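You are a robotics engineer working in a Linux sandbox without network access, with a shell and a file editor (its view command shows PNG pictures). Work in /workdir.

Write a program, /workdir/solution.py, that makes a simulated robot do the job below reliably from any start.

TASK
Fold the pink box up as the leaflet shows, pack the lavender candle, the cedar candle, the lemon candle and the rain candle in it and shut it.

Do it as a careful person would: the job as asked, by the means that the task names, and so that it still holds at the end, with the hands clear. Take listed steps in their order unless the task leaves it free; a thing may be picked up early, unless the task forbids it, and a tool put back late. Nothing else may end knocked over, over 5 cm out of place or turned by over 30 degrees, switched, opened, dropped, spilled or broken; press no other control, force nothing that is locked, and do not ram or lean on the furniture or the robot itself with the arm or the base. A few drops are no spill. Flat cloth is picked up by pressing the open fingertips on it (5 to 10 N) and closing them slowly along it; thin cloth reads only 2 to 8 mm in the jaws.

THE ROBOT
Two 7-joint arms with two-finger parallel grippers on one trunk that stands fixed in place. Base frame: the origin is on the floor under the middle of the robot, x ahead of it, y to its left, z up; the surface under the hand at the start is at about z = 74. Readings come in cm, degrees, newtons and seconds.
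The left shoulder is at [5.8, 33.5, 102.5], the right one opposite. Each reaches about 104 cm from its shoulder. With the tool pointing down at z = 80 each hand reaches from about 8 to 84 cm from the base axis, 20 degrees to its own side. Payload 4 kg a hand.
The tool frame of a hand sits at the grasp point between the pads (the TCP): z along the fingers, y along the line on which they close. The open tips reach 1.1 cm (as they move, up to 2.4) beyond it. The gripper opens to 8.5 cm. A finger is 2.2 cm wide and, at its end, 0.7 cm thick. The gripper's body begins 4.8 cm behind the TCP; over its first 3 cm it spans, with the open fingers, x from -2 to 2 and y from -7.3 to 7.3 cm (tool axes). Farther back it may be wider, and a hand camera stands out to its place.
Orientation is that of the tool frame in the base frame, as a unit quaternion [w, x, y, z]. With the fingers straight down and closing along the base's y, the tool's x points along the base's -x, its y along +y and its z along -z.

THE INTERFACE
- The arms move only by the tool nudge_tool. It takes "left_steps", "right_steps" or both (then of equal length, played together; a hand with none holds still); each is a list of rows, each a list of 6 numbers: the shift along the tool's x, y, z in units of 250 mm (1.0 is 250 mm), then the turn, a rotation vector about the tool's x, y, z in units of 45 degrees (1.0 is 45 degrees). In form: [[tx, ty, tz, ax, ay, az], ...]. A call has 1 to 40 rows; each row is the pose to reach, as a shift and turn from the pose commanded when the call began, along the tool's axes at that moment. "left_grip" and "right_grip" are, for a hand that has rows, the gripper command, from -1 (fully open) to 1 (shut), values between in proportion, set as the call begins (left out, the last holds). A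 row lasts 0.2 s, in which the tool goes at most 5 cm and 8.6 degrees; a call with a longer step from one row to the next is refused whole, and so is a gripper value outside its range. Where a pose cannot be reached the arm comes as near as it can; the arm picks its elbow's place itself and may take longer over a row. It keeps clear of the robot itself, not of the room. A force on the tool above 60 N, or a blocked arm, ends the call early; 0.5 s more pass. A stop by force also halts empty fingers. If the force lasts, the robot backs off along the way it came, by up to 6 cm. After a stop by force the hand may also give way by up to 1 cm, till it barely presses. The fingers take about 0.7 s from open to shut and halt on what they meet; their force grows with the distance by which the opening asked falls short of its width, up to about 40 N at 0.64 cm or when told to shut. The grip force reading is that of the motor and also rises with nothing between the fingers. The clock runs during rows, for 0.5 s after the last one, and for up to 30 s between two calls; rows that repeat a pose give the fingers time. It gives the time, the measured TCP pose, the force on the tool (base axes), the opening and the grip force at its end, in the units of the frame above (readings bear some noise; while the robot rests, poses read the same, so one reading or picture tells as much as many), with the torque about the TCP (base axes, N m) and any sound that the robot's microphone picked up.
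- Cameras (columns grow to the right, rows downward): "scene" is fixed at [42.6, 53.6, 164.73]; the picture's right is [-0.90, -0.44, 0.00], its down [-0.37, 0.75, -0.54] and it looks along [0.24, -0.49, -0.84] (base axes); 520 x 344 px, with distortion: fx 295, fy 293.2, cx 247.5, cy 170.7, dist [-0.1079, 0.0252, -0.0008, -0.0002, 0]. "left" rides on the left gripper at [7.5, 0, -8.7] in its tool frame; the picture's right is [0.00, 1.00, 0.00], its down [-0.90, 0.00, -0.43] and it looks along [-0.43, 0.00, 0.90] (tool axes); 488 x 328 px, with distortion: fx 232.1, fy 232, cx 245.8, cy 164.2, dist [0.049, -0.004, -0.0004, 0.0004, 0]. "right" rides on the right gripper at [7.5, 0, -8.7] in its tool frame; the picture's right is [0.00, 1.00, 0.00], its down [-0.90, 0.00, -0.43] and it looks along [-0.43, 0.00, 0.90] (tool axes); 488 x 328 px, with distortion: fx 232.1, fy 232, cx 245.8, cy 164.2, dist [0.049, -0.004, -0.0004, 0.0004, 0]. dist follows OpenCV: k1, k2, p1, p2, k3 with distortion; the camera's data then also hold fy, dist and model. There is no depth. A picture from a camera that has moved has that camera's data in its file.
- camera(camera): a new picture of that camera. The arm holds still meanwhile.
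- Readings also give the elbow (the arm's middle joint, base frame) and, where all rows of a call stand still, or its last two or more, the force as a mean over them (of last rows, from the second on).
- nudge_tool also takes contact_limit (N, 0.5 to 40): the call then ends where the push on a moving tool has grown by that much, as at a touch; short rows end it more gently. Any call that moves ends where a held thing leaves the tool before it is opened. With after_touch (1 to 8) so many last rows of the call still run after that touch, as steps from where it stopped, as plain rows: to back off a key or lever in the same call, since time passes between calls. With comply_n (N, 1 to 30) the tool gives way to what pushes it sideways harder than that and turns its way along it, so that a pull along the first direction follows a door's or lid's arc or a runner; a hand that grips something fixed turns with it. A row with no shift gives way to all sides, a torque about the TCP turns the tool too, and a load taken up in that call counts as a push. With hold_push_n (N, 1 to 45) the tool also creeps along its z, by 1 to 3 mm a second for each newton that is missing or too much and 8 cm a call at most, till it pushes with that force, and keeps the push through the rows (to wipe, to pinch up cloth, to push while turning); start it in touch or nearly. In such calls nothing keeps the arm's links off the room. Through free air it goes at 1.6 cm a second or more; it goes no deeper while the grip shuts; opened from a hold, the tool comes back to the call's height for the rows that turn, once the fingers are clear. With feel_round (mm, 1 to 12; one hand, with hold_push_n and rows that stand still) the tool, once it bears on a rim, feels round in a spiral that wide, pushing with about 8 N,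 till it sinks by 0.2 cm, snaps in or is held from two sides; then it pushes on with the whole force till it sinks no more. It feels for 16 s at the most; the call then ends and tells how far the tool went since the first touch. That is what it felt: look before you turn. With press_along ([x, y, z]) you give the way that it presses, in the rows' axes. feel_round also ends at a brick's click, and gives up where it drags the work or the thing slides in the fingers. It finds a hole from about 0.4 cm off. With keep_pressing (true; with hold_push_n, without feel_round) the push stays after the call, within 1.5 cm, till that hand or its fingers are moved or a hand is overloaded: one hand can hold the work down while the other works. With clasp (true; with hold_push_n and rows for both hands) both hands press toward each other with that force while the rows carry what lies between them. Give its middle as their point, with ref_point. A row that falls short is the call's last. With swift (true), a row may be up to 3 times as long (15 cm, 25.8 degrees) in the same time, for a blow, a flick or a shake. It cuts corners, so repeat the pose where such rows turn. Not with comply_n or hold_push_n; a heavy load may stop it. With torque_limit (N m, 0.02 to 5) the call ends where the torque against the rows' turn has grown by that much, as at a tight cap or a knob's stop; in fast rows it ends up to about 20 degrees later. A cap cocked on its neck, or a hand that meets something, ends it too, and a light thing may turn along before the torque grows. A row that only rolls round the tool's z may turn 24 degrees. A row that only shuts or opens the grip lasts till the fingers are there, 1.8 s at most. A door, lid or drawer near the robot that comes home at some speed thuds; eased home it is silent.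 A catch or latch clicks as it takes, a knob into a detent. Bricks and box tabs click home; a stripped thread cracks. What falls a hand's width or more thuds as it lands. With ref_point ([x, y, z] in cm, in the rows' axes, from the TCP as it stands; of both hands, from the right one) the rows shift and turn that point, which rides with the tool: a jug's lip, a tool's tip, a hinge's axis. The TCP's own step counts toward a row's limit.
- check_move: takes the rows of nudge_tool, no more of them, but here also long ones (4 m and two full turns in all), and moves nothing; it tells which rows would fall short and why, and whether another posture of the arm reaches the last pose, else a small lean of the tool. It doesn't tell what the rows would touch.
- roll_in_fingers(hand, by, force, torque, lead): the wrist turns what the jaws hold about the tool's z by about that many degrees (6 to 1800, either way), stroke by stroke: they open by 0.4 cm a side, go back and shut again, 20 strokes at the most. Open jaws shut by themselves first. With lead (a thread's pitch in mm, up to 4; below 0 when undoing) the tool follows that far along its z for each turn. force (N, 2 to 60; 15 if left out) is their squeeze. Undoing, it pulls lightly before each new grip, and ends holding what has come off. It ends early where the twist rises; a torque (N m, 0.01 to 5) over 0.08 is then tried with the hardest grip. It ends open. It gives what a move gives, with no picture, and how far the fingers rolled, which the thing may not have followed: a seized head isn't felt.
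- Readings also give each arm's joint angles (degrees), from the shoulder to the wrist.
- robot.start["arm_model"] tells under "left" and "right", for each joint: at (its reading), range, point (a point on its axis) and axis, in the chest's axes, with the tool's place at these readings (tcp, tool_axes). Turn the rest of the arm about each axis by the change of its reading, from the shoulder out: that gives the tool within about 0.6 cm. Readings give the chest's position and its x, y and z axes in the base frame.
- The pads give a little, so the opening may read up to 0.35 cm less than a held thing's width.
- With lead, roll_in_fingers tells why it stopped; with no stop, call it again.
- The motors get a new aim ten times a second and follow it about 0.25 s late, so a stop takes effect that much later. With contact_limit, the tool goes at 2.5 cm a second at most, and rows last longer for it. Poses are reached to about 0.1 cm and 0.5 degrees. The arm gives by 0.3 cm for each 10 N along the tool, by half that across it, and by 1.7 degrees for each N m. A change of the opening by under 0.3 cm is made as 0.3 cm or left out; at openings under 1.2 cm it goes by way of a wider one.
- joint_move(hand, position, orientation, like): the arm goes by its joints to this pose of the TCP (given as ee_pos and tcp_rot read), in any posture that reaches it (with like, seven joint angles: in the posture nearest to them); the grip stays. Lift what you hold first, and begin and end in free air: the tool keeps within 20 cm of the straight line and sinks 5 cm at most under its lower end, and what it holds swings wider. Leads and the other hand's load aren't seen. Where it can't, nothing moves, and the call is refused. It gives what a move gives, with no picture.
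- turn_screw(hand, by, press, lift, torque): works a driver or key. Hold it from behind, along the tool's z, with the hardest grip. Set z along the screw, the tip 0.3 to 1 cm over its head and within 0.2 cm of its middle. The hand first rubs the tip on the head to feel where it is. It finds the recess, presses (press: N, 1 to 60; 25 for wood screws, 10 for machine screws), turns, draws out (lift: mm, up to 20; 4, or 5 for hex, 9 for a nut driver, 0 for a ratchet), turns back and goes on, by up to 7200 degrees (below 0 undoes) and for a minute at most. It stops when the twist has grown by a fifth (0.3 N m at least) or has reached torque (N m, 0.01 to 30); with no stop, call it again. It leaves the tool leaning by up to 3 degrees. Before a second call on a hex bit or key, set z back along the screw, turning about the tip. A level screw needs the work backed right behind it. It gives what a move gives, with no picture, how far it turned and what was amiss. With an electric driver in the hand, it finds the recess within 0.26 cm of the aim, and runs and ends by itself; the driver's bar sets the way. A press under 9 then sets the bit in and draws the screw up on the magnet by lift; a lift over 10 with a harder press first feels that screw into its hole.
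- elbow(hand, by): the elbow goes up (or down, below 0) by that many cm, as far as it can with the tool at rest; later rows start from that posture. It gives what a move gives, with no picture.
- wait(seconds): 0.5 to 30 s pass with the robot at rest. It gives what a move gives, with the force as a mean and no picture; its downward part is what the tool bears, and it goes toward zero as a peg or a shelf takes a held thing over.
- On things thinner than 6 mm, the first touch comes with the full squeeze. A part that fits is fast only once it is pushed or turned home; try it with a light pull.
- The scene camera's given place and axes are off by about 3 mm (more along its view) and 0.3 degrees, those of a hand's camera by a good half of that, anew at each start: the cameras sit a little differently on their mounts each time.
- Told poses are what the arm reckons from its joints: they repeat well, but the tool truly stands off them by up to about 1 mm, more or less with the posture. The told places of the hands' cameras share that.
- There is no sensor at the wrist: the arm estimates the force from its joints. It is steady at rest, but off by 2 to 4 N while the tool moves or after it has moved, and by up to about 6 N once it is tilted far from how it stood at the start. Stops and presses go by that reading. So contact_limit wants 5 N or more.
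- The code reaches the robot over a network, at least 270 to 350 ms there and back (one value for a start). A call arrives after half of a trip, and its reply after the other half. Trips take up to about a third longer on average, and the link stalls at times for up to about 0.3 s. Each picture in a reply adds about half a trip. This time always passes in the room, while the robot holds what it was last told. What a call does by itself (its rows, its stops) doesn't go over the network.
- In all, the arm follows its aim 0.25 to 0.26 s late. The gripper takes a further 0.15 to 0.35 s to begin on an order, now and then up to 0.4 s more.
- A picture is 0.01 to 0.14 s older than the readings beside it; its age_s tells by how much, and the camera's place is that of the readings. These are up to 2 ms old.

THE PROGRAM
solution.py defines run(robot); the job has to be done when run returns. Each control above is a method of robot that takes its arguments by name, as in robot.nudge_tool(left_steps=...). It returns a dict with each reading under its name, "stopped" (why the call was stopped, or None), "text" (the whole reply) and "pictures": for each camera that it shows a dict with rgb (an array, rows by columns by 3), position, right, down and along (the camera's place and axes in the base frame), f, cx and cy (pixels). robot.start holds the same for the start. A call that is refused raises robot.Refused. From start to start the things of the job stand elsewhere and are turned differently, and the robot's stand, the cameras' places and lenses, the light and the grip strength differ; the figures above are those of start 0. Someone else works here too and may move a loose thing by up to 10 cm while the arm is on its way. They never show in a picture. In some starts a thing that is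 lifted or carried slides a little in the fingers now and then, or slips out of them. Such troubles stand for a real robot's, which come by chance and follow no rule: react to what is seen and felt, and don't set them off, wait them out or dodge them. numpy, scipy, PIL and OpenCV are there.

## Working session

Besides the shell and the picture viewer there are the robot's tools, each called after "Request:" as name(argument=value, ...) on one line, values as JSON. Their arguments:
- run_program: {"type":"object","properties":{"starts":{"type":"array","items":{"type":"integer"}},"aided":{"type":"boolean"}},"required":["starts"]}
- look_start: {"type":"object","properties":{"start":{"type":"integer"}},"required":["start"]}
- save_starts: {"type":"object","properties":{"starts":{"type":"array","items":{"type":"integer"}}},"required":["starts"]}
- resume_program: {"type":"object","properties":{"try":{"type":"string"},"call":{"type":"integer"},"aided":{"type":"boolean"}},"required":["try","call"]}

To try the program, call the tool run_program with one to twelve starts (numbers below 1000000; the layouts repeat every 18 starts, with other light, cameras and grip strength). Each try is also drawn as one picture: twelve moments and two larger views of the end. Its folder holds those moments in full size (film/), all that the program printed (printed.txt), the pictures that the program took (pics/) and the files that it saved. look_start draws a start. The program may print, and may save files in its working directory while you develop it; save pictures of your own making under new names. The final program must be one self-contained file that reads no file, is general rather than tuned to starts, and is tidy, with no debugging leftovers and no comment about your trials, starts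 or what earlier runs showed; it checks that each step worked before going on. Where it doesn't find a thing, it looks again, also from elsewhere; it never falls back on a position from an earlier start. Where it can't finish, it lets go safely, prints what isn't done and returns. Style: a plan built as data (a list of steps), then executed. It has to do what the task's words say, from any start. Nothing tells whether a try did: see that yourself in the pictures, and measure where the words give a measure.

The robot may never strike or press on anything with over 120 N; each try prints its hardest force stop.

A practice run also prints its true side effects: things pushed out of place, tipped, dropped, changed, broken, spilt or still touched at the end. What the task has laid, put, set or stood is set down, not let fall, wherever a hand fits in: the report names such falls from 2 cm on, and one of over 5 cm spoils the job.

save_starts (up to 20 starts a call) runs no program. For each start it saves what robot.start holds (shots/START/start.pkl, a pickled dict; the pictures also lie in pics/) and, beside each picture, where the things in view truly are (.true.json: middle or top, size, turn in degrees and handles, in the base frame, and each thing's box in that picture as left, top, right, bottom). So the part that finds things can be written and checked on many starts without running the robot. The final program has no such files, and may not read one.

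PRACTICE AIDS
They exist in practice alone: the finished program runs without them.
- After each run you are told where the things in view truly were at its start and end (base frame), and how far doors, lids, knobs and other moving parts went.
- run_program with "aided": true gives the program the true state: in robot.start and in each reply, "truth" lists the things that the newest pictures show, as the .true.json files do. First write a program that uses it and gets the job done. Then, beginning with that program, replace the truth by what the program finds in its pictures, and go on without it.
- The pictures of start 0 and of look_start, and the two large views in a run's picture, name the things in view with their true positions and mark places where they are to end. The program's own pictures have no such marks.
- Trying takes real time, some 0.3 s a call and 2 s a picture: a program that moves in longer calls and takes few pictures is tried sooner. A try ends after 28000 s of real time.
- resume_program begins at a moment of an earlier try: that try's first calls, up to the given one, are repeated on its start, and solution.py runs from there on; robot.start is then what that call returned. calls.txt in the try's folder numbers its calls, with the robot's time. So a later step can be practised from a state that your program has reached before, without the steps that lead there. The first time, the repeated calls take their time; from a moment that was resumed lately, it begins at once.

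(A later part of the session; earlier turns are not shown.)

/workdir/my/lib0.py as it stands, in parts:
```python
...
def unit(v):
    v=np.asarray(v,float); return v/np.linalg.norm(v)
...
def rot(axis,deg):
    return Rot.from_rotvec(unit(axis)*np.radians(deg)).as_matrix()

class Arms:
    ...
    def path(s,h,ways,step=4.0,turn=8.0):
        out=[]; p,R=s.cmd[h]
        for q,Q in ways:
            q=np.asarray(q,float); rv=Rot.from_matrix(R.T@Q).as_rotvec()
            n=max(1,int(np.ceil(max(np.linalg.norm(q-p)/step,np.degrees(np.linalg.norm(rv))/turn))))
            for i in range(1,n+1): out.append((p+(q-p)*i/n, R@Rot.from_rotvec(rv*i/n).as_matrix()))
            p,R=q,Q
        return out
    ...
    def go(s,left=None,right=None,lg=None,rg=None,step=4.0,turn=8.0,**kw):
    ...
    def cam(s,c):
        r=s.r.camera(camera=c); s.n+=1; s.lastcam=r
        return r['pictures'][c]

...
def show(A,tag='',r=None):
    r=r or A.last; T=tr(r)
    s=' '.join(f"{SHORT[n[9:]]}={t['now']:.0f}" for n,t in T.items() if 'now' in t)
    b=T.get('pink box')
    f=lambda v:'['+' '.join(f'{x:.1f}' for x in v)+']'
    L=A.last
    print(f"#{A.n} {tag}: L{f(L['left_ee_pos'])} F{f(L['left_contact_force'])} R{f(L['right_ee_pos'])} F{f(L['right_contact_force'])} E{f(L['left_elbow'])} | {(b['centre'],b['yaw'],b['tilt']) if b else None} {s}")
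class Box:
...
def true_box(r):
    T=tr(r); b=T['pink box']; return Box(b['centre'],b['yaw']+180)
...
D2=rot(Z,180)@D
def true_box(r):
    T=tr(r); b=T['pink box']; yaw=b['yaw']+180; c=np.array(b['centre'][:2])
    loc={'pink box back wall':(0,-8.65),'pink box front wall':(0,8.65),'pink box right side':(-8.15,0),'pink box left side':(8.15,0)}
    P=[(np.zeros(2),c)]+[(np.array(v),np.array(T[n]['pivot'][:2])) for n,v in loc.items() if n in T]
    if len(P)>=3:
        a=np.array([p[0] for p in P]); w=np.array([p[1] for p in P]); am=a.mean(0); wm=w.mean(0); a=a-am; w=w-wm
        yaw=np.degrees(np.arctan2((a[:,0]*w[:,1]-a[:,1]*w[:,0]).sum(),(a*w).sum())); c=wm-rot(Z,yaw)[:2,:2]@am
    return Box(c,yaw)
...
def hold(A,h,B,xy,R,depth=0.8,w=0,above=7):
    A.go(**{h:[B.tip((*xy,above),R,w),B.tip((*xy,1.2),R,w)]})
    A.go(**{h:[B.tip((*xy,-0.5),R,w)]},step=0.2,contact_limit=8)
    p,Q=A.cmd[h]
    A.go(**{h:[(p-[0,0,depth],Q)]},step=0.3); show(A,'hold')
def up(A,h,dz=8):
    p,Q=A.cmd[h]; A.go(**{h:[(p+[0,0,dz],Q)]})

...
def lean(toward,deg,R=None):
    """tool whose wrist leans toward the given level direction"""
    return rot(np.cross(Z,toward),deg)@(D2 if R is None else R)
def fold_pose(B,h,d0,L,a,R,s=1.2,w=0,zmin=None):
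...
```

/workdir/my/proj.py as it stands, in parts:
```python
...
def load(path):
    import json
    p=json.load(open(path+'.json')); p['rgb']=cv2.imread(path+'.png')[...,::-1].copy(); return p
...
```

```bash
cd /workdir; ls; ls my; ls runs; cat my/lib0.py
```

```text
my
pics
runs
shots
solution.py
start0
e1.py
e2.py
e3.py
e4.py
e5.py
e6.py
e7.py
e8.py
kin.py
l003.png
l006.png
l008.png
l011.png
l013.png
last.sh
lib0.py
pics.py
proj.py
sc0.png
sc1.png
sc2.png
tr.py
z.png
z2.png
002_start0
003_start0
004_start0
005_start0
006_start0
007_start0
008_start0
009_start0
010_start0
011_start0
012_start0
013_start0
014_start0
015_start0
016_start0
017_start0
018_start0
019_start0
import numpy as np, cv2, pickle, json
from scipy.spatial.transform import Rotation as Rot, Slerp

def quat_R(q):
    return Rot.from_quat([q[1], q[2], q[3], q[0]]).as_matrix()
def R_quat(R):
    x,y,z,w = Rot.from_matrix(R).as_quat(); return [float(w),float(x),float(y),float(z)]
def unit(v):
    v=np.asarray(v,float); return v/np.linalg.norm(v)
def frame(z, y):
    z=unit(z); y=np.asarray(y,float); y=unit(y-z*(y@z)); return np.column_stack([np.cross(y,z),y,z])
def rot(axis,deg):
    return Rot.from_rotvec(unit(axis)*np.radians(deg)).as_matrix()

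class Arms:
    def __init__(s, robot):
        s.r=robot; s.last=robot.start; s.cmd={}; s.n=0
        for h in ('left','right'): s.sync(h)
    def meas(s,h):
        return np.array(s.last[h+'_ee_pos'],float), quat_R(s.last[h+'_tcp_rot'])
    def sync(s,h): s.cmd[h]=s.meas(h)
    def path(s,h,ways,step=4.0,turn=8.0):
        out=[]; p,R=s.cmd[h]
        for q,Q in ways:
            q=np.asarray(q,float); rv=Rot.from_matrix(R.T@Q).as_rotvec()
            n=max(1,int(np.ceil(max(np.linalg.norm(q-p)/step,np.degrees(np.linalg.norm(rv))/turn))))
            for i in range(1,n+1): out.append((p+(q-p)*i/n, R@Rot.from_rotvec(rv*i/n).as_matrix()))
            p,R=q,Q
        return out
    def rows(s,h,poses):
        p,R=s.cmd[h]
        return [[float(v) for v in np.r_[R.T@(q-p)/25, np.degrees(Rot.from_matrix(R.T@Q).as_rotvec())/45]] for q,Q in poses]
    def go(s,left=None,right=None,lg=None,rg=None,step=4.0,turn=8.0,**kw):
        P={}
        for h,w,g in (('left',left,lg),('right',right,rg)):
            if w is not None: P[h]=s.path(h,w,step,turn)
            elif g is not None: P[h]=[s.cmd[h]]*4
        n=max(len(v) for v in P.values())
        for h in P: P[h]=P[h]+[P[h][-1]]*(n-len(P[h]))
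        for i in range(0,n,40):
            a={h+'_steps':s.rows(h,P[h][i:i+40]) for h in P}
            for h,g in (('left',lg),('right',rg)):
                if g is not None: a[h+'_grip']=float(np.clip(1-2*g/8.5,-1,1))
            s.last=s.r.nudge_tool(**a,**kw); s.n+=1
            ex=[l for l in s.last['text'].split('\n') if not l.startswith(('t:','left_','right_','chest','left joints','right joints','hardest','stops so far'))]
            if ex and 'contact_limit' not in kw: print('   >>',s.n,[e[:110] for e in ex])
            for h in P: s.cmd[h]=P[h][i:i+40][-1]
            if s.last['stopped'] and 'held thing' in s.last['stopped'] and not kw.get('_again'):
                print('held-thing stop; going on')
                for h in P: s.sync(h)
                return s.go(**{h:[P[h][-1]] for h in P},step=step,turn=turn,**kw)
            if s.last['stopped']:
                print('STOPPED',s.last['stopped'][:75]) if 'contact_limit' not in kw else None
                for h in P: s.sync(h)
                break
        for h in P:
            p,R=s.meas(h); e=np.linalg.norm(p-s.cmd[h][0]); a=np.degrees(Rot.from_matrix(R.T@s.cmd[h][1]).magnitude())
            if e>1.0 or a>2: print('off',h,round(e,2),round(a,1),s.last[h+'_joint angles'])
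            if e>1.5 or a>4: s.sync(h)
        return s.last
    def cam(s,c):
        r=s.r.camera(camera=c); s.n+=1; s.lastcam=r
        return r['pictures'][c]

def tip_len(w):
    return 1.1+np.sqrt(5.75**2-(3.7-(8.54-w)/2)**2)-4.4
SHORT={'right side':'nS','left side':'fS','right front ear':'nFE','left front ear':'fFE','right back ear':'nBE','left back ear':'fBE','front wall':'FW','wall top':'WT','inner wall':'IW','back wall':'BW','lid':'LID','lid flap':'FLAP','right lid wing':'nW','left lid wing':'fW'}
def tr(r):
    return {t['name']:t for t in r.get('truth',[])}
def show(A,tag='',r=None):
    r=r or A.last; T=tr(r)
    s=' '.join(f"{SHORT[n[9:]]}={t['now']:.0f}" for n,t in T.items() if 'now' in t)
    b=T.get('pink box')
    f=lambda v:'['+' '.join(f'{x:.1f}' for x in v)+']'
    L=A.last
    print(f"#{A.n} {tag}: L{f(L['left_ee_pos'])} F{f(L['left_contact_force'])} R{f(L['right_ee_pos'])} F{f(L['right_contact_force'])} E{f(L['left_elbow'])} | {(b['centre'],b['yaw'],b['tilt']) if b else None} {s}")
class Box:
    def __init__(s,c,yaw,z=74.0):
        s.o=np.array([c[0],c[1],z]); s.R=rot([0,0,1],yaw)
    def p(s,x,y,z): return s.o+s.R@np.array([x,y,z],float)
    def tip(s,xyz,R,w=0,off=(0,0)):
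        Q=s.R@R
        return (s.p(*xyz)-Q@np.array([off[0],off[1],tip_len(w)]),Q)
def true_box(r):
    T=tr(r); b=T['pink box']; return Box(b['centre'],b['yaw']+180)
D=frame([0,0,-1],[0,1,0])
X,Y,Z=np.eye(3)
D2=rot(Z,180)@D
def true_box(r):
    T=tr(r); b=T['pink box']; yaw=b['yaw']+180; c=np.array(b['centre'][:2])
    loc={'pink box back wall':(0,-8.65),'pink box front wall':(0,8.65),'pink box right side':(-8.15,0),'pink box left side':(8.15,0)}
    P=[(np.zeros(2),c)]+[(np.array(v),np.array(T[n]['pivot'][:2])) for n,v in loc.items() if n in T]
    if len(P)>=3:
        a=np.array([p[0] for p in P]); w=np.array([p[1] for p in P]); am=a.mean(0); wm=w.mean(0); a=a-am; w=w-wm
        yaw=np.degrees(np.arctan2((a[:,0]*w[:,1]-a[:,1]*w[:,0]).sum(),(a*w).sum())); c=wm-rot(Z,yaw)[:2,:2]@am
    return Box(c,yaw)
def flip(A):
    p=A.cmd['right'][0]; q=A.cmd['left'][0]
    A.go(right=[(p,rot(Z,a)@D) for a in (-90,-180)],left=[(q,rot(Z,a)@D) for a in (90,180)],lg=0,rg=0)
def hold(A,h,B,xy,R,depth=0.8,w=0,above=7):
    A.go(**{h:[B.tip((*xy,above),R,w),B.tip((*xy,1.2),R,w)]})
    A.go(**{h:[B.tip((*xy,-0.5),R,w)]},step=0.2,contact_limit=8)
    p,Q=A.cmd[h]
    A.go(**{h:[(p-[0,0,depth],Q)]},step=0.3); show(A,'hold')
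def up(A,h,dz=8):
    p,Q=A.cmd[h]; A.go(**{h:[(p+[0,0,dz],Q)]})

def wait(A,t):
    A.last=A.r.wait(seconds=t); A.n+=1
def lean(toward,deg,R=None):
    """tool whose wrist leans toward the given level direction"""
    return rot(np.cross(Z,toward),deg)@(D2 if R is None else R)
def fold_pose(B,h,d0,L,a,R,s=1.2,w=0,zmin=None):
    d0=np.asarray(d0,float); t=np.radians(a); d=d0*np.cos(t)+Z*np.sin(t); n=-d0*np.sin(t)+Z*np.cos(t)
    ax=np.cross(d0,Z); tz=R[:,2]-ax*(R[:,2]@ax); tz=unit(tz)
    edge_first=tz@n<0
    c=np.asarray(h,float)+L*d-0.13*n+s*(tz if edge_first else -d)
    f=unit(np.cross(ax,tz)); f=f if f@(n-d)>0 else -f
    m=f if edge_first else n
    rr=0.3; k=R.T@m
    off=np.abs(k[0])*(1.1-rr)+np.abs(k[1])*(0.72-rr)
    lead=np.abs((R.T@f)[0])*(1.1-rr)+np.abs((R.T@f)[1])*(0.72-rr)
    tip=c-f*lead-m*rr+tz*rr
    if zmin is not None: tip[2]=max(tip[2],zmin)
    return B.tip(tip,R,w)
```

```bash
cd /workdir; cat my/e5.py; echo -------; cat my/e6.py; echo -------; cat my/e7.py; echo ------; cat my/e8.py
```

```text
EDGE=48.55
def s_slide(A):
    flip(A)
    A.go(right=[([40,-25,100],D2)],lg=8.5)
    for i in range(4):
        B=true_box(A.last); G=Box([EDGE+5.2,B.o[1]],0)
        yaw=np.degrees(np.arctan2(B.R[1,0],B.R[0,0])); print('box',B.o,yaw)
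        if abs(B.o[0]-G.o[0])<0.4 and abs(yaw)<1.5: break
        hold(A,'left',B,(1,-5.5),D2,0.3,8.5,3)
        p,R=A.cmd['left']; q,Q=G.tip((1,-5.5,0),D2,8.5); q[2]=p[2]; q+=0.3*unit(q-p)
        A.go(left=[(q,Q)],step=0.5,turn=1); show(A,f'slid')
        up(A,'left',3)
    up(A,'left',4); A.go(lg=0)
RN=rot(X,12)@rot(Y,-40)@D2
def s_tip(A):
    B=true_box(A.last)
    hold(A,'left',B,(10.6,2),lean(Y,25,lean(X,5)),0.9)
    A.go(right=[B.tip((-18,-5,8),RN),B.tip((-18,-5,-2),RN),B.tip((-13.5,-5,-2),RN)]); show(A,'below')
    path=[fold_pose(B,(8.15,-5,0.13),-X,21.45,a,RN,1.8) for a in range(0,66,5)]
    A.go(right=path,step=1.5); show(A,'tip'); A.cam('scene');A.cam('right')
    A.go(right=path[::-1]+[B.tip((-13.5,-5,-2),RN)],step=1.5); show(A,'down')
    up(A,'left',8); show(A,'free')
def s_near(A):
    B=true_box(A.last)
    hold(A,'left',B,(2.5,4.5),lean(Y,30),0.9)
    B=true_box(A.last)
    path=[fold_pose(B,(-8.15,-3,0.13),-X,5.15,a,rot(X,12)@rot(Y,-40+max(0,a-80)*0.3)@D2) for a in list(range(0,131,10))+[134,138]]
    A.go(right=[B.tip((-16,-3,-2),RN)]+path[:13],step=0.7); show(A,'120')
    for i in range(13,16):
        A.go(right=[path[i]],step=0.4); show(A,f'{i}')
    wait(A,10); show(A,'held')
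    A.go(right=path[:6:-1]+[B.tip((-13,-3,5),RN),B.tip((-13,-6,12),RN)],step=1.5); show(A,'released')
    up(A,'left',10)
def s_far(A):
    B=true_box(A.last)
    RF=lean(Y,20,lean(X,5))
    A.go(left=[B.tip((15.2,4,8),RF)],right=[B.tip((-2,-4.5,12),lean(-Y,30))])
    hold(A,'right',B,(-2,-4.5),lean(-Y,30),0.9)
    B=true_box(A.last)
    path=[fold_pose(B,(8.05,3,0.13),X,5.15,a,RF,zmin=0.4) for a in list(range(10,131,10))+[134,138]]
    A.go(left=[B.tip((15.2,3,0.5),RF)]); show(A,'beside')
    for i in range(5):
        A.go(left=[path[i]],step=0.5); show(A,f'{i*10+10}')
    A.go(left=path[5:12],step=0.7); show(A,'120')
    for i in range(12,15):
        A.go(left=[path[i]],step=0.4); show(A,f'{i}')
    A.go(left=path[:5:-1]+[B.tip((12,3,9),RF)],step=1.5); show(A,'released')
    A.cam('scene'); A.cam('left')
def run(robot):
    A=Arms(robot)
    for f in STAGES:
        f(A); print('== end of',f.__name__,'call',A.n)
STAGES=[s_slide,s_tip,s_near,s_far]
-------
def ear_pose(B,sx,sy,psi,phi,R,r=4.0,z=3.0,gap=0):
    f,s=np.radians(phi),np.radians(psi)
    u=np.array([sx*np.cos(f),0,np.sin(f)]); n=np.array([-sx*np.sin(f),0,np.cos(f)])
    e=sy*Y*np.cos(s)+n*np.sin(s); m=-sy*Y*np.sin(s)+n*np.cos(s); m[2]=0; m=unit(m)
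    c=np.array([sx*8.15,sy*8.35,0.13])+4.3*u+r*e
    k=R.T@m; off=0.13+0.3+abs(k[0])*0.8+abs(k[1])*0.85+gap
    c=c-m*off
    tip=c+R[:,2]*(z-c[2])/R[2,2]
    return B.tip(tip,R)
def ear(A,B,h,sx,sy,R,top=160):
    p0=ear_pose(B,sx,sy,0,80,R,gap=1.2)
    A.go(**{h:[(p0[0]+[0,0,6],p0[1]),p0]}); show(A,'beside')
    path=[ear_pose(B,sx,sy,a,np.interp(a,[0,40,90,150],[82,88,82,72]),R) for a in range(0,top+1,10)]
    A.go(**{h:path[:5]},step=0.8); show(A,'40')
    A.go(**{h:path[5:10]},step=0.8); show(A,'90')
    A.go(**{h:path[10:14]},step=0.8); show(A,'130')
    for i in range(14,len(path)):
        A.go(**{h:[path[i]]},step=0.8); show(A,f'{i*10}')
    back=path[:7:-1]
    A.go(**{h:back+[(back[-1][0]+[0,0,6],back[-1][1])]},step=1.5); show(A,'released')
def s_fe(A):
    B=true_box(A.last)
    R=lean(Y,8)
    ear(A,B,'left',1,1,R)
    B=true_box(A.last)
    ear(A,B,'left',-1,1,R)
    A.go(left=[B.tip((0,14,16),lean(Y,15))]); A.cam('left'); A.cam('scene')
def run(robot):
    A=Arms(robot)
    for f in STAGES:
        f(A); print('== end of',f.__name__,'call',A.n)
STAGES=[s_fe]
-------
def s_sides(A):
    B=true_box(A.last)
    for sx in (1,-1):
        R=lean(Y,10,lean(X*sx,8))
        P=lambda x,z: B.tip((sx*x,4,z),R)
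        A.go(left=[P(12.5,10),P(12.5,3.6),P(11,3.6)]); A.go(left=[P(9.35,3.6)],step=0.5); show(A,'side in')
        A.go(left=[P(11.5,3.6),P(11.5,10)],step=2); show(A,'side')
def s_pre(A):
    B=true_box(A.last)
    R=lean(Y,45,lean(-X,8)); x=-7.2
    up(A,'right',6)
    F=lambda a,x,s=1.3: fold_pose(B,(x,14.43,0.13),Y,5.0,a,R,s)
    out=lambda P,d: (P[0]+B.R@np.array(d),P[1])
    A.go(left=[B.tip((x,22,10),R),out(F(-10,x),(0,3,0)),F(-10,x)]); show(A,'below')
    RH=lean(-Y,42)
    hold(A,'right',B,(0,14.75),RH,0.9,above=8)
    path=[F(a,x) for a in range(0,41,10)]
    A.go(left=path,step=0.8); show(A,'40')
    A.go(left=path[::-1]+[out(F(0,x),(0,3,0)),out(F(0,x),(0,3,3))],step=1.5); show(A,'released')
    B=true_box(A.last)
    A.go(right=[B.tip((0,14.4,2),RH),B.tip((0,11.3,1.5),RH)],step=1); show(A,'holder off')
    A.go(right=[B.tip((0,11.3,-0.5),RH)],step=0.4); show(A,'holder on')
    B=true_box(A.last)
    A.go(left=[out(F(0,x),(0,3,0)),F(0,x)])
    path=[F(a,np.interp(a,[50,90],[x,-1])) for a in range(0,141,10)]
    for i,j in ((0,5),(5,10),(10,12),(12,13)):
        A.go(left=path[i:j],step=0.8); show(A,f'{j*10-10}')
    A.go(left=path[12:6:-1]+[B.tip((x,21,4),R)],step=2); show(A,'released')
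    up(A,'right',8)
    B=true_box(A.last)
    hold(A,'right',B,(-1,-4),lean(-Y,30),0.9,above=8)
def s_fw(A):
    B=true_box(A.last)
    R=lean(Y,45,lean(-X,8)); x=-7.2
    out=lambda P,d: (P[0]+B.R@np.array(d),P[1])
    path=[fold_pose(B,(x,8.65,0.13),Y,5.9,a,R,1.5) for a in range(-10,71,10)]
    A.go(left=[out(path[0],(0,3,0)),path[0]]); show(A,'below')
    A.go(left=path[:5],step=1); show(A,'30')
    A.go(left=path[5:],step=1); show(A,'70')
    A.go(left=path[:4:-1]+[B.tip((x,19,2),R)],step=2); show(A,'released')
def s_roll(A):
    B=true_box(A.last); w=4.5
    P=lambda y,z,t,w=w: B.tip((0,y,z),lean(Y,t),w,(0,-w/2))
    A.go(left=[P(19,2,50),P(17,1.6,50)],lg=w); show(A,'behind')
    A.go(left=[P(14.5,1.6,50),P(12,3.0,50)],step=1); show(A,'a')
    A.go(left=[P(9.1,3.9,50)],step=0.7); show(A,'b')
    for t in (35,20,5):
        A.go(left=[P(9.05,3.8,t)],step=0.7,turn=4); show(A,f'lean {t}')
    A.go(left=[P(9.2,3.8,-10)],step=0.5,turn=4); show(A,'lean -10')
    for w,z,t in ((3.9,3.0,-8),(3.2,2.2,-5),(2.3,1.6,-2),(1.5,1.3,0),(0.95,1.3,0)):
        if w<2 and w>1: up(A,'right',6); show(A,'holder off')
        A.go(left=[P(9.0-t*0.045,z,t,w)]*5,lg=w); show(A,f'w {w} {A.last["left_width"]} {A.last["left_gripper_force"]}')
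    A.go(lg=2.5); show(A,'open')
    A.go(left=[P(10,10,0,2.5),B.tip((-4,0,18),D2)]); show(A,'up'); A.cam('left')
def run(robot):
    A=Arms(robot)
    for f in STAGES:
        f(A); print('== end of',f.__name__,'call',A.n)
STAGES=[s_sides,s_pre,s_fw,s_roll]
------
def run(robot):
    A=Arms(robot)
    B=true_box(A.last)
    A.go(left=[B.tip((0,8.2,10),D2),B.tip((0,8.2,6.0),D2)],lg=0); show(A,'above')
    for z in (5.3,4.9,4.5,4.1):
        A.go(left=[B.tip((0,8.2,z),D2)],step=0.2); show(A,f'press {z}')
    A.go(left=[B.tip((0,8.2,10),D2)]); show(A,'up')
    A.go(left=[B.tip((-6,2,12),lean(-Y,15))]); show(A,'look'); A.cam('left')
```

View /workdir/my/l008.png

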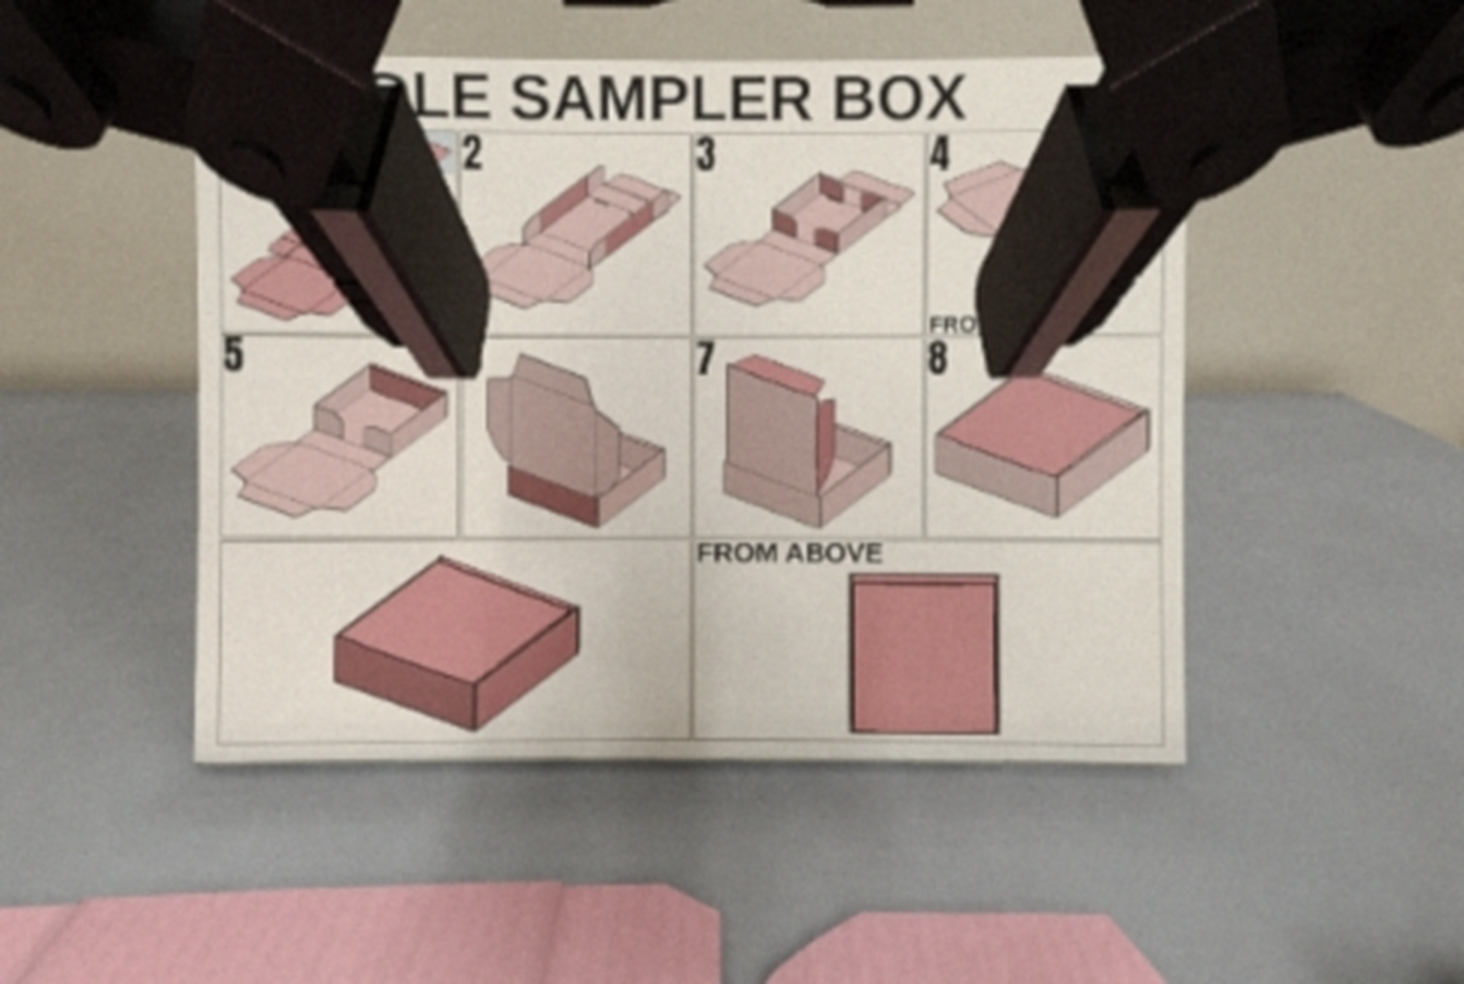

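View /workdir/my/l011.png

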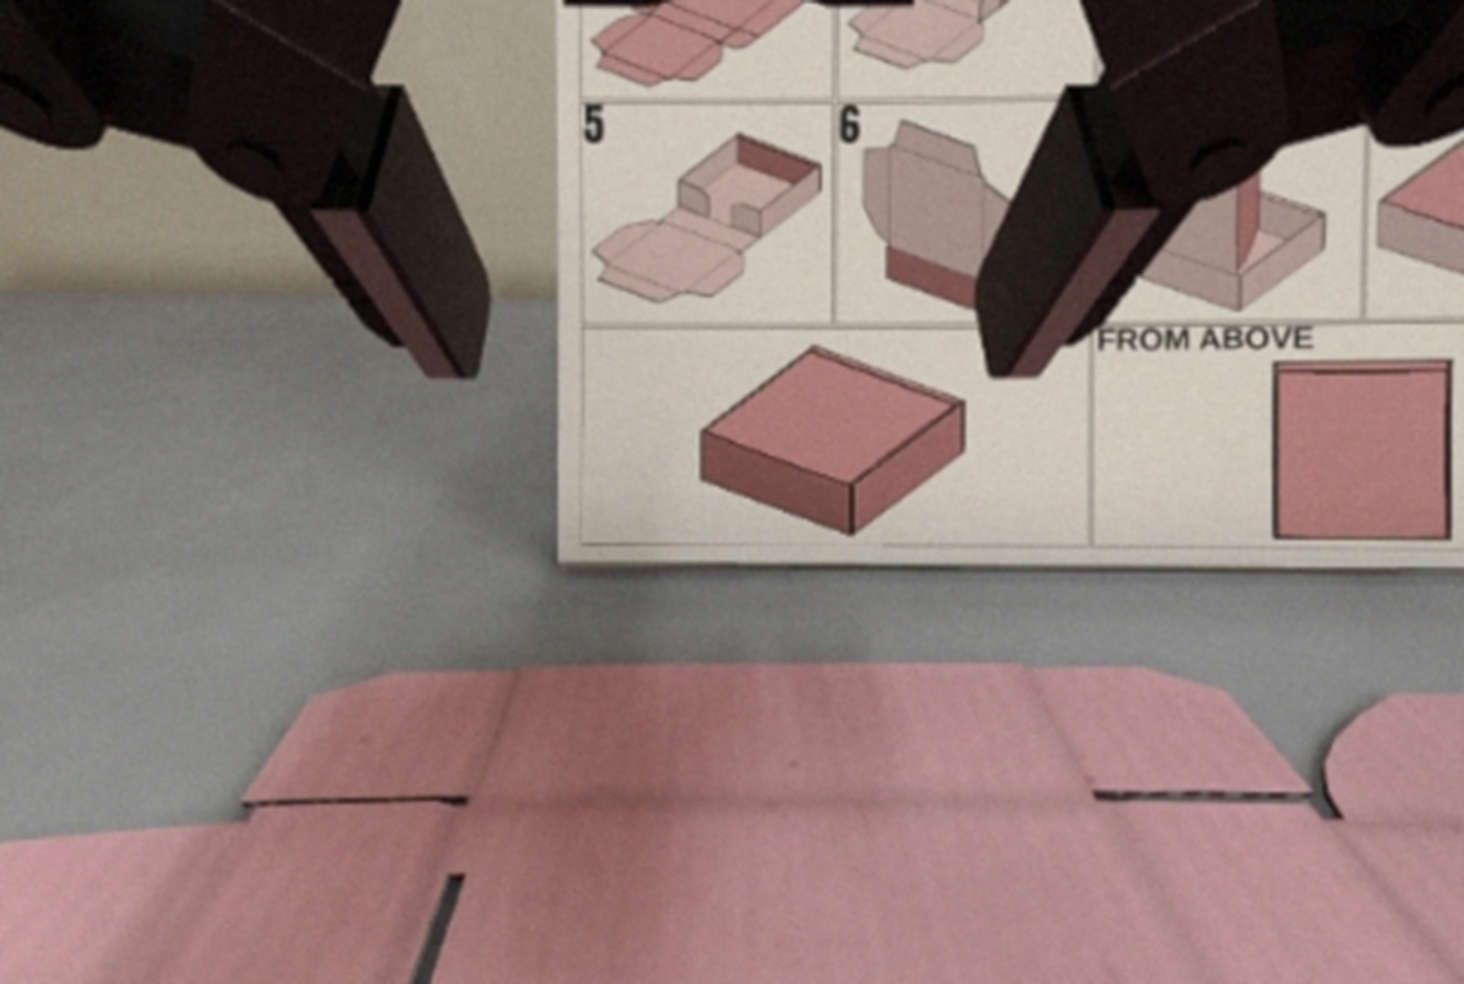

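View /workdir/start0/pics/000_scene.png

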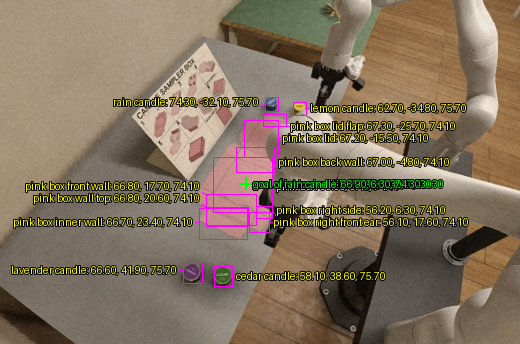

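```bash
cd /workdir; tail -2 runs/019_start0/calls.txt | cut -c1-200; grep -E "tip|down|free|held|released" runs/010_start0/printed.txt | cut -c1-330; python3 - <<'E'
import json
t=json.load(open('shots/0/pics/000_scene.true.json')) if __import__('os').path.exists('shots/0/pics/000_scene.true.json') else None
import glob
print(glob.glob('shots/0/pics/*'))
if t:
    for x in (t if isinstance(t,list) else t.get('things',t)):
        print({k:v for k,v in x.items() if k!='box'})
E
```

```text
153 303.4 s nudge_tool
154 303.7 s camera
#24 tip: L[64.4 9.6 77.0] F[-2.4 3.2 18.7] R[50.8 1.0 92.8] F[-3.7 1.5 -1.4] | box ([58.0, 6.5, 82.0], 177.0, 61) fS=57 nBE=0 nS=5 fFE=3 FW=0 WT=-0 BW=13 fBE=0 IW=-0 nW=0 []
#27 down: L[64.3 9.5 76.5] F[-0.8 2.2 12.8] R[38.2 0.7 73.9] F[-1.1 0.8 -1.2] | box ([54.0, 6.0, 76.3], -178.0, 16) fS=15 fFE=1 nS=1 nBE=0 FW=1 fBE=0 WT=-0 IW=-0 BW=3 nFE=0 nW=0 []
#28 free: L[64.0 9.7 83.7] F[0.2 1.2 -2.7] R[38.2 0.7 73.9] F[-1.0 0.8 -1.0] | box ([53.4, 6.0, 74.2], -177.0, 0) nS=1 nBE=-0 fS=21 fFE=1 FW=1 nFE=-0 fBE=0 BW=-0 WT=0 nW=-0 IW=0 []
== end of s_tip call 28
#36 held: L[56.0 11.9 76.4] F[0.7 4.3 12.6] R[47.7 2.5 79.5] F[-5.4 1.9 2.5] | box ([54.1, 5.9, 74.1], -175.0, 0) nS=136 FW=0 WT=0 nBE=-3 fFE=1 fS=21 nFE=-3 IW=0 BW=0 fBE=0 nW=-0 []
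#37 released: L[56.0 11.9 76.4] F[0.6 4.3 12.8] R[39.0 -1.0 87.8] F[-2.2 1.0 -1.4] | box ([54.1, 5.9, 74.1], -175.0, 0) FW=0 WT=0 fFE=1 fS=21 IW=0 nFE=-1 nS=81 nBE=-1 BW=0 fBE=0 nW=-0 []
#53 released: L[65.7 10.9 85.2] F[-0.7 1.0 -2.6] R[52.1 0.4 76.5] F[-5.2 -1.9 16.6] | box ([53.5, 6.2, 74.1], -172.0, 0) BW=0 nS=80 nBE=-1 fS=78 fBE=-0 fFE=-0 LID=-0 FW=0 nFE=-1 nW=-0 WT=0 []
['shots/0/pics/000_scene.png', 'shots/0/pics/000_left.json', 'shots/0/pics/000_left.png', 'shots/0/pics/000_scene.json', 'shots/0/pics/000_scene.true.json', 'shots/0/pics/000_right.true.json', 'shots/0/pics/000_right.png', 'shots/0/pics/000_left.true.json', 'shots/0/pics/000_right.json']
{'name': 'pink box', 'centre': [66.9, 6.4, 74.1], 'size': [16.3, 17.3, 0.3], 'yaw': -179.0, 'tilt': 0, 'foot_top_z': [74.0, 74.3]}
{'name': 'lavender candle', 'centre': [66.6, 41.9, 75.7], 'size': [5.1, 5.1, 3.4], 'yaw': 0.0, 'tilt': 0, 'foot_top_z': [74.0, 77.4]}
{'name': 'pink box inside', 'top': [66.9, 6.3, 74.3], 'size': [13.6, 13.6], 'yaw': -179.0}
{'name': 'cedar candle', 'centre': [58.1, 38.6, 75.7], 'size': [5.1, 5.1, 3.4], 'yaw': -152.0, 'tilt': 0, 'foot_top_z': [74.0, 77.4]}
{'name': 'lemon candle', 'centre': [62.7, -34.8, 75.7], 'size': [5.1, 5.1, 3.4], 'yaw': -153.0, 'tilt': 0, 'foot_top_z': [74.0, 77.4]}
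{'name': 'rain candle', 'centre': [74.3, -32.1, 75.7], 'size': [5.1, 5.1, 3.4], 'yaw': 71.0, 'tilt': 0, 'foot_top_z': [74.0, 77.4]}
{'name': 'pink box right lid wing', 'centre': [57.5, -15.9, 74.1], 'handles': [[56.0, -17.1, 74.1]], 'moves': 'turns', 'axis': [-0.01, 1.0, 0.0], 'pivot': [59.5, -15.6, 74.1], 'now': 0.0, 'shut_open': [90.0, 0.0]}
{'name': 'pink box right front ear', 'centre': [56.1, 17.6, 74.1], 'handles': [[56.5, 19.9, 74.1]], 'moves': 'turns', 'axis': [1.0, 0.01, 0.0], 'pivot': [56.1, 14.7, 74.1], 'now': -0.0, 'shut_open': [90.0, 0.0]}
{'name': 'pink box right back ear', 'centre': [56.3, -4.8, 74.1], 'handles': [[56.8, -7.0, 74.1]], 'moves': 'turns', 'axis': [-1.0, -0.01, 0.0], 'pivot': [56.2, -2.0, 74.1], 'now': 0.0, 'shut_open': [90.0, 0.0]}
{'name': 'pink box lid', 'centre': [67.2, -15.5, 74.1], 'moves': 'turns', 'axis': [-1.0, -0.01, 0.0], 'pivot': [67.1, -7.3, 74.1], 'now': 0.0, 'shut_open': [90.0, 0.0]}
{'name': 'pink box lid flap', 'centre': [67.3, -25.7, 74.1], 'handles': [[67.3, -27.1, 74.1]], 'moves': 'turns', 'axis': [-1.0, -0.01, 0.0], 'pivot': [67.2, -23.6, 74.1], 'now': 0.0, 'shut_open': [90.0, 0.0]}
{'name': 'pink box inner wall', 'centre': [66.7, 23.4, 74.1], 'handles': [[66.7, 25.1, 74.1]], 'moves': 'turns', 'axis': [1.0, 0.01, 0.0], 'pivot': [66.8, 20.9, 74.1], 'now': -0.0, 'shut_open': [90.0, 0.0]}
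{'name': 'pink box back wall', 'centre': [67.0, -4.8, 74.1], 'moves': 'turns', 'axis': [-1.0, -0.01, 0.0], 'pivot': [67.0, -2.2, 74.1], 'now': -0.0, 'shut_open': [90.0, 0.0]}
{'name': 'pink box wall top', 'centre': [66.8, 20.6, 74.1], 'moves': 'turns', 'axis': [1.0, 0.01, 0.0], 'pivot': [66.8, 20.2, 74.1], 'now': -0.0, 'shut_open': [90.0, 0.0]}
{'name': 'pink box front wall', 'centre': [66.8, 17.7, 74.1], 'moves': 'turns', 'axis': [1.0, 0.01, 0.0], 'pivot': [66.8, 15.1, 74.1], 'now': -0.0, 'shut_open': [90.0, 0.0]}
{'name': 'pink box right side', 'centre': [56.2, 6.3, 74.1], 'moves': 'turns', 'axis': [-0.01, 1.0, 0.0], 'pivot': [58.8, 6.4, 74.1], 'now': -0.0, 'shut_open': [90.0, 0.0]}
```

```bash
cd /workdir; cat > my/e9.py <<'E'
EDGE=48.55
RN=rot(X,12)@rot(Y,-40)@D2
def ear_pose(B,sx,sy,psi,phi,R,r=4.0,z=3.0,gap=0):
    f,s=np.radians(phi),np.radians(psi)
    u=np.array([sx*np.cos(f),0,np.sin(f)]); n=np.array([-sx*np.sin(f),0,np.cos(f)])
    e=sy*Y*np.cos(s)+n*np.sin(s); m=-sy*Y*np.sin(s)+n*np.cos(s); m[2]=0; m=unit(m)
    c=np.array([sx*8.15,sy*8.35,0.13])+4.3*u+r*e
    k=R.T@m; off=0.13+0.3+abs(k[0])*0.8+abs(k[1])*0.85+gap
    c=c-m*off
    tip=c+R[:,2]*(z-c[2])/R[2,2]
    return B.tip(tip,R)
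def ear(A,B,h,sx,sy,R,top=160,phi=89):
    p0=ear_pose(B,sx,sy,0,phi,R,gap=1.2)
    A.go(**{h:[(p0[0]+[0,0,6],p0[1]),p0]}); show(A,'beside')
    path=[ear_pose(B,sx,sy,a,phi,R) for a in range(0,top+1,10)]
    A.go(**{h:path},step=0.8); show(A,'top')
    back=path[:6:-1]
    A.go(**{h:back+[(back[-1][0]+[0,0,6],back[-1][1])]},step=1.5); show(A,'released')
def s_slide(A):
    A.go(right=[([50,-25,95],lean(-Y,20))],left=[([50,10,95],D2)],lg=6)
    for i in range(3):
        B=true_box(A.last); G=Box([EDGE+4.0,B.o[1]],0)
        yaw=np.degrees(np.arctan2(B.R[1,0],B.R[0,0])); print('box',B.o,yaw)
        if abs(B.o[0]-G.o[0])<0.4 and abs(yaw)<1.5: break
        hold(A,'left',B,(1,-3),D2,0.3,6,7)
        p,R=A.cmd['left']; q,Q=G.tip((1,-3,0),D2,6); q[2]=p[2]; q+=0.1*unit(q-p)
        A.go(left=[(q,Q)],step=0.5,turn=1); show(A,f'slid')
        up(A,'left',7)
    A.go(lg=0)
def s_be(A):
    B=true_box(A.last)
    hold(A,'left',B,(0,2.5),lean(Y,25),0.9,above=8)
    for sx in (1,-1):
        ear(A,true_box(A.last),'right',sx,-1,lean(-Y,8),150)
    up(A,'left',9); show(A,'free')
def s_tip2(A):
    B=true_box(A.last)
    A.go(right=[B.tip((-18,-23,8),RN),B.tip((-17,-23,-2),RN),B.tip((-12.2,-23,-2),RN)]); show(A,'below')
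    hold(A,'left',B,(10.2,-22),lean(Y,25,lean(X,5)),0.9,above=9)
    path=[fold_pose(B,(7.75,-23,0.13),-X,19.75,a,RN,1.8) for a in range(-5,66,5)]
    A.go(right=path,step=1.5); show(A,'tip'); A.cam('scene')
    A.go(right=path[::-1]+[B.tip((-12.2,-23,-2),RN)],step=1.5); show(A,'down')
    up(A,'left',9); show(A,'free')
def s_lid(A):
    B=true_box(A.last)
    hold(A,'left',B,(0,-17),lean(Y,30),0.9,above=9)
    B=true_box(A.last)
    path=[fold_pose(B,(-7.75,-24,0.13),-X,4.25,a,rot(X,12)@rot(Y,-40+max(0,a-80)*0.45)@D2) for a in list(range(-10,151,10))]
    A.go(right=[B.tip((-16,-24,-2),RN)]+path[:13],step=0.7); show(A,'110')
    for i in range(13,len(path)):
        A.go(right=[path[i]],step=0.4); show(A,f'{i*10-10}')
    A.go(right=path[:6:-1]+[B.tip((-13,-24,5),RN),B.tip((-13,-26,12),RN)],step=1.5); show(A,'released')
    B=true_box(A.last)
    RF=lean(-Y,20,lean(X,5))
    A.go(right=[B.tip((0,-32,12),RF),B.tip((14,-25,8),RF),B.tip((14,-25,0.5),RF)]); show(A,'beside')
    path=[fold_pose(B,(7.75,-24,0.13),X,4.25,a,RF,zmin=0.4) for a in list(range(10,151,10))]
    A.go(right=path[:11],step=0.6); show(A,'110')
    for i in range(11,len(path)):
        A.go(right=[path[i]],step=0.4); show(A,f'{i*10+10}')
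    A.go(right=path[:5:-1]+[B.tip((12,-25,9),RF)],step=1.5); show(A,'released')
    B=true_box(A.last)
    R=lean(-Y,45,lean(-X,8)); x=-5.6
    F=lambda a,x,s=1.3: fold_pose(B,(x,-30.1,0.13),-Y,4.35,a,R,s)
    out=lambda P,d: (P[0]+B.R@np.array(d),P[1])
    A.go(right=[B.tip((x,-37,10),R),out(F(-10,x),(0,-3,0)),F(-10,x)]); show(A,'below')
    path=[F(a,np.interp(a,[40,80],[x,0])) for a in range(0,161,10)]
    A.go(right=path[:12],step=0.7); show(A,'110')
    for i in range(12,len(path)):
        A.go(right=[path[i]],step=0.4); show(A,f'{i*10}')
    A.go(right=path[:6:-1]+[B.tip((0,-36,8),R)],step=1.5); show(A,'released')
    up(A,'left',10); show(A,'free'); A.cam('scene'); A.cam('right')
def run(robot):
    A=Arms(robot)
    for f in STAGES:
        f(A); print('== end of',f.__name__,'call',A.n)
STAGES=[s_slide,s_be,s_tip2,s_lid]
E
cat my/lib0.py my/e9.py > solution.py
```

```text
(no output)
```

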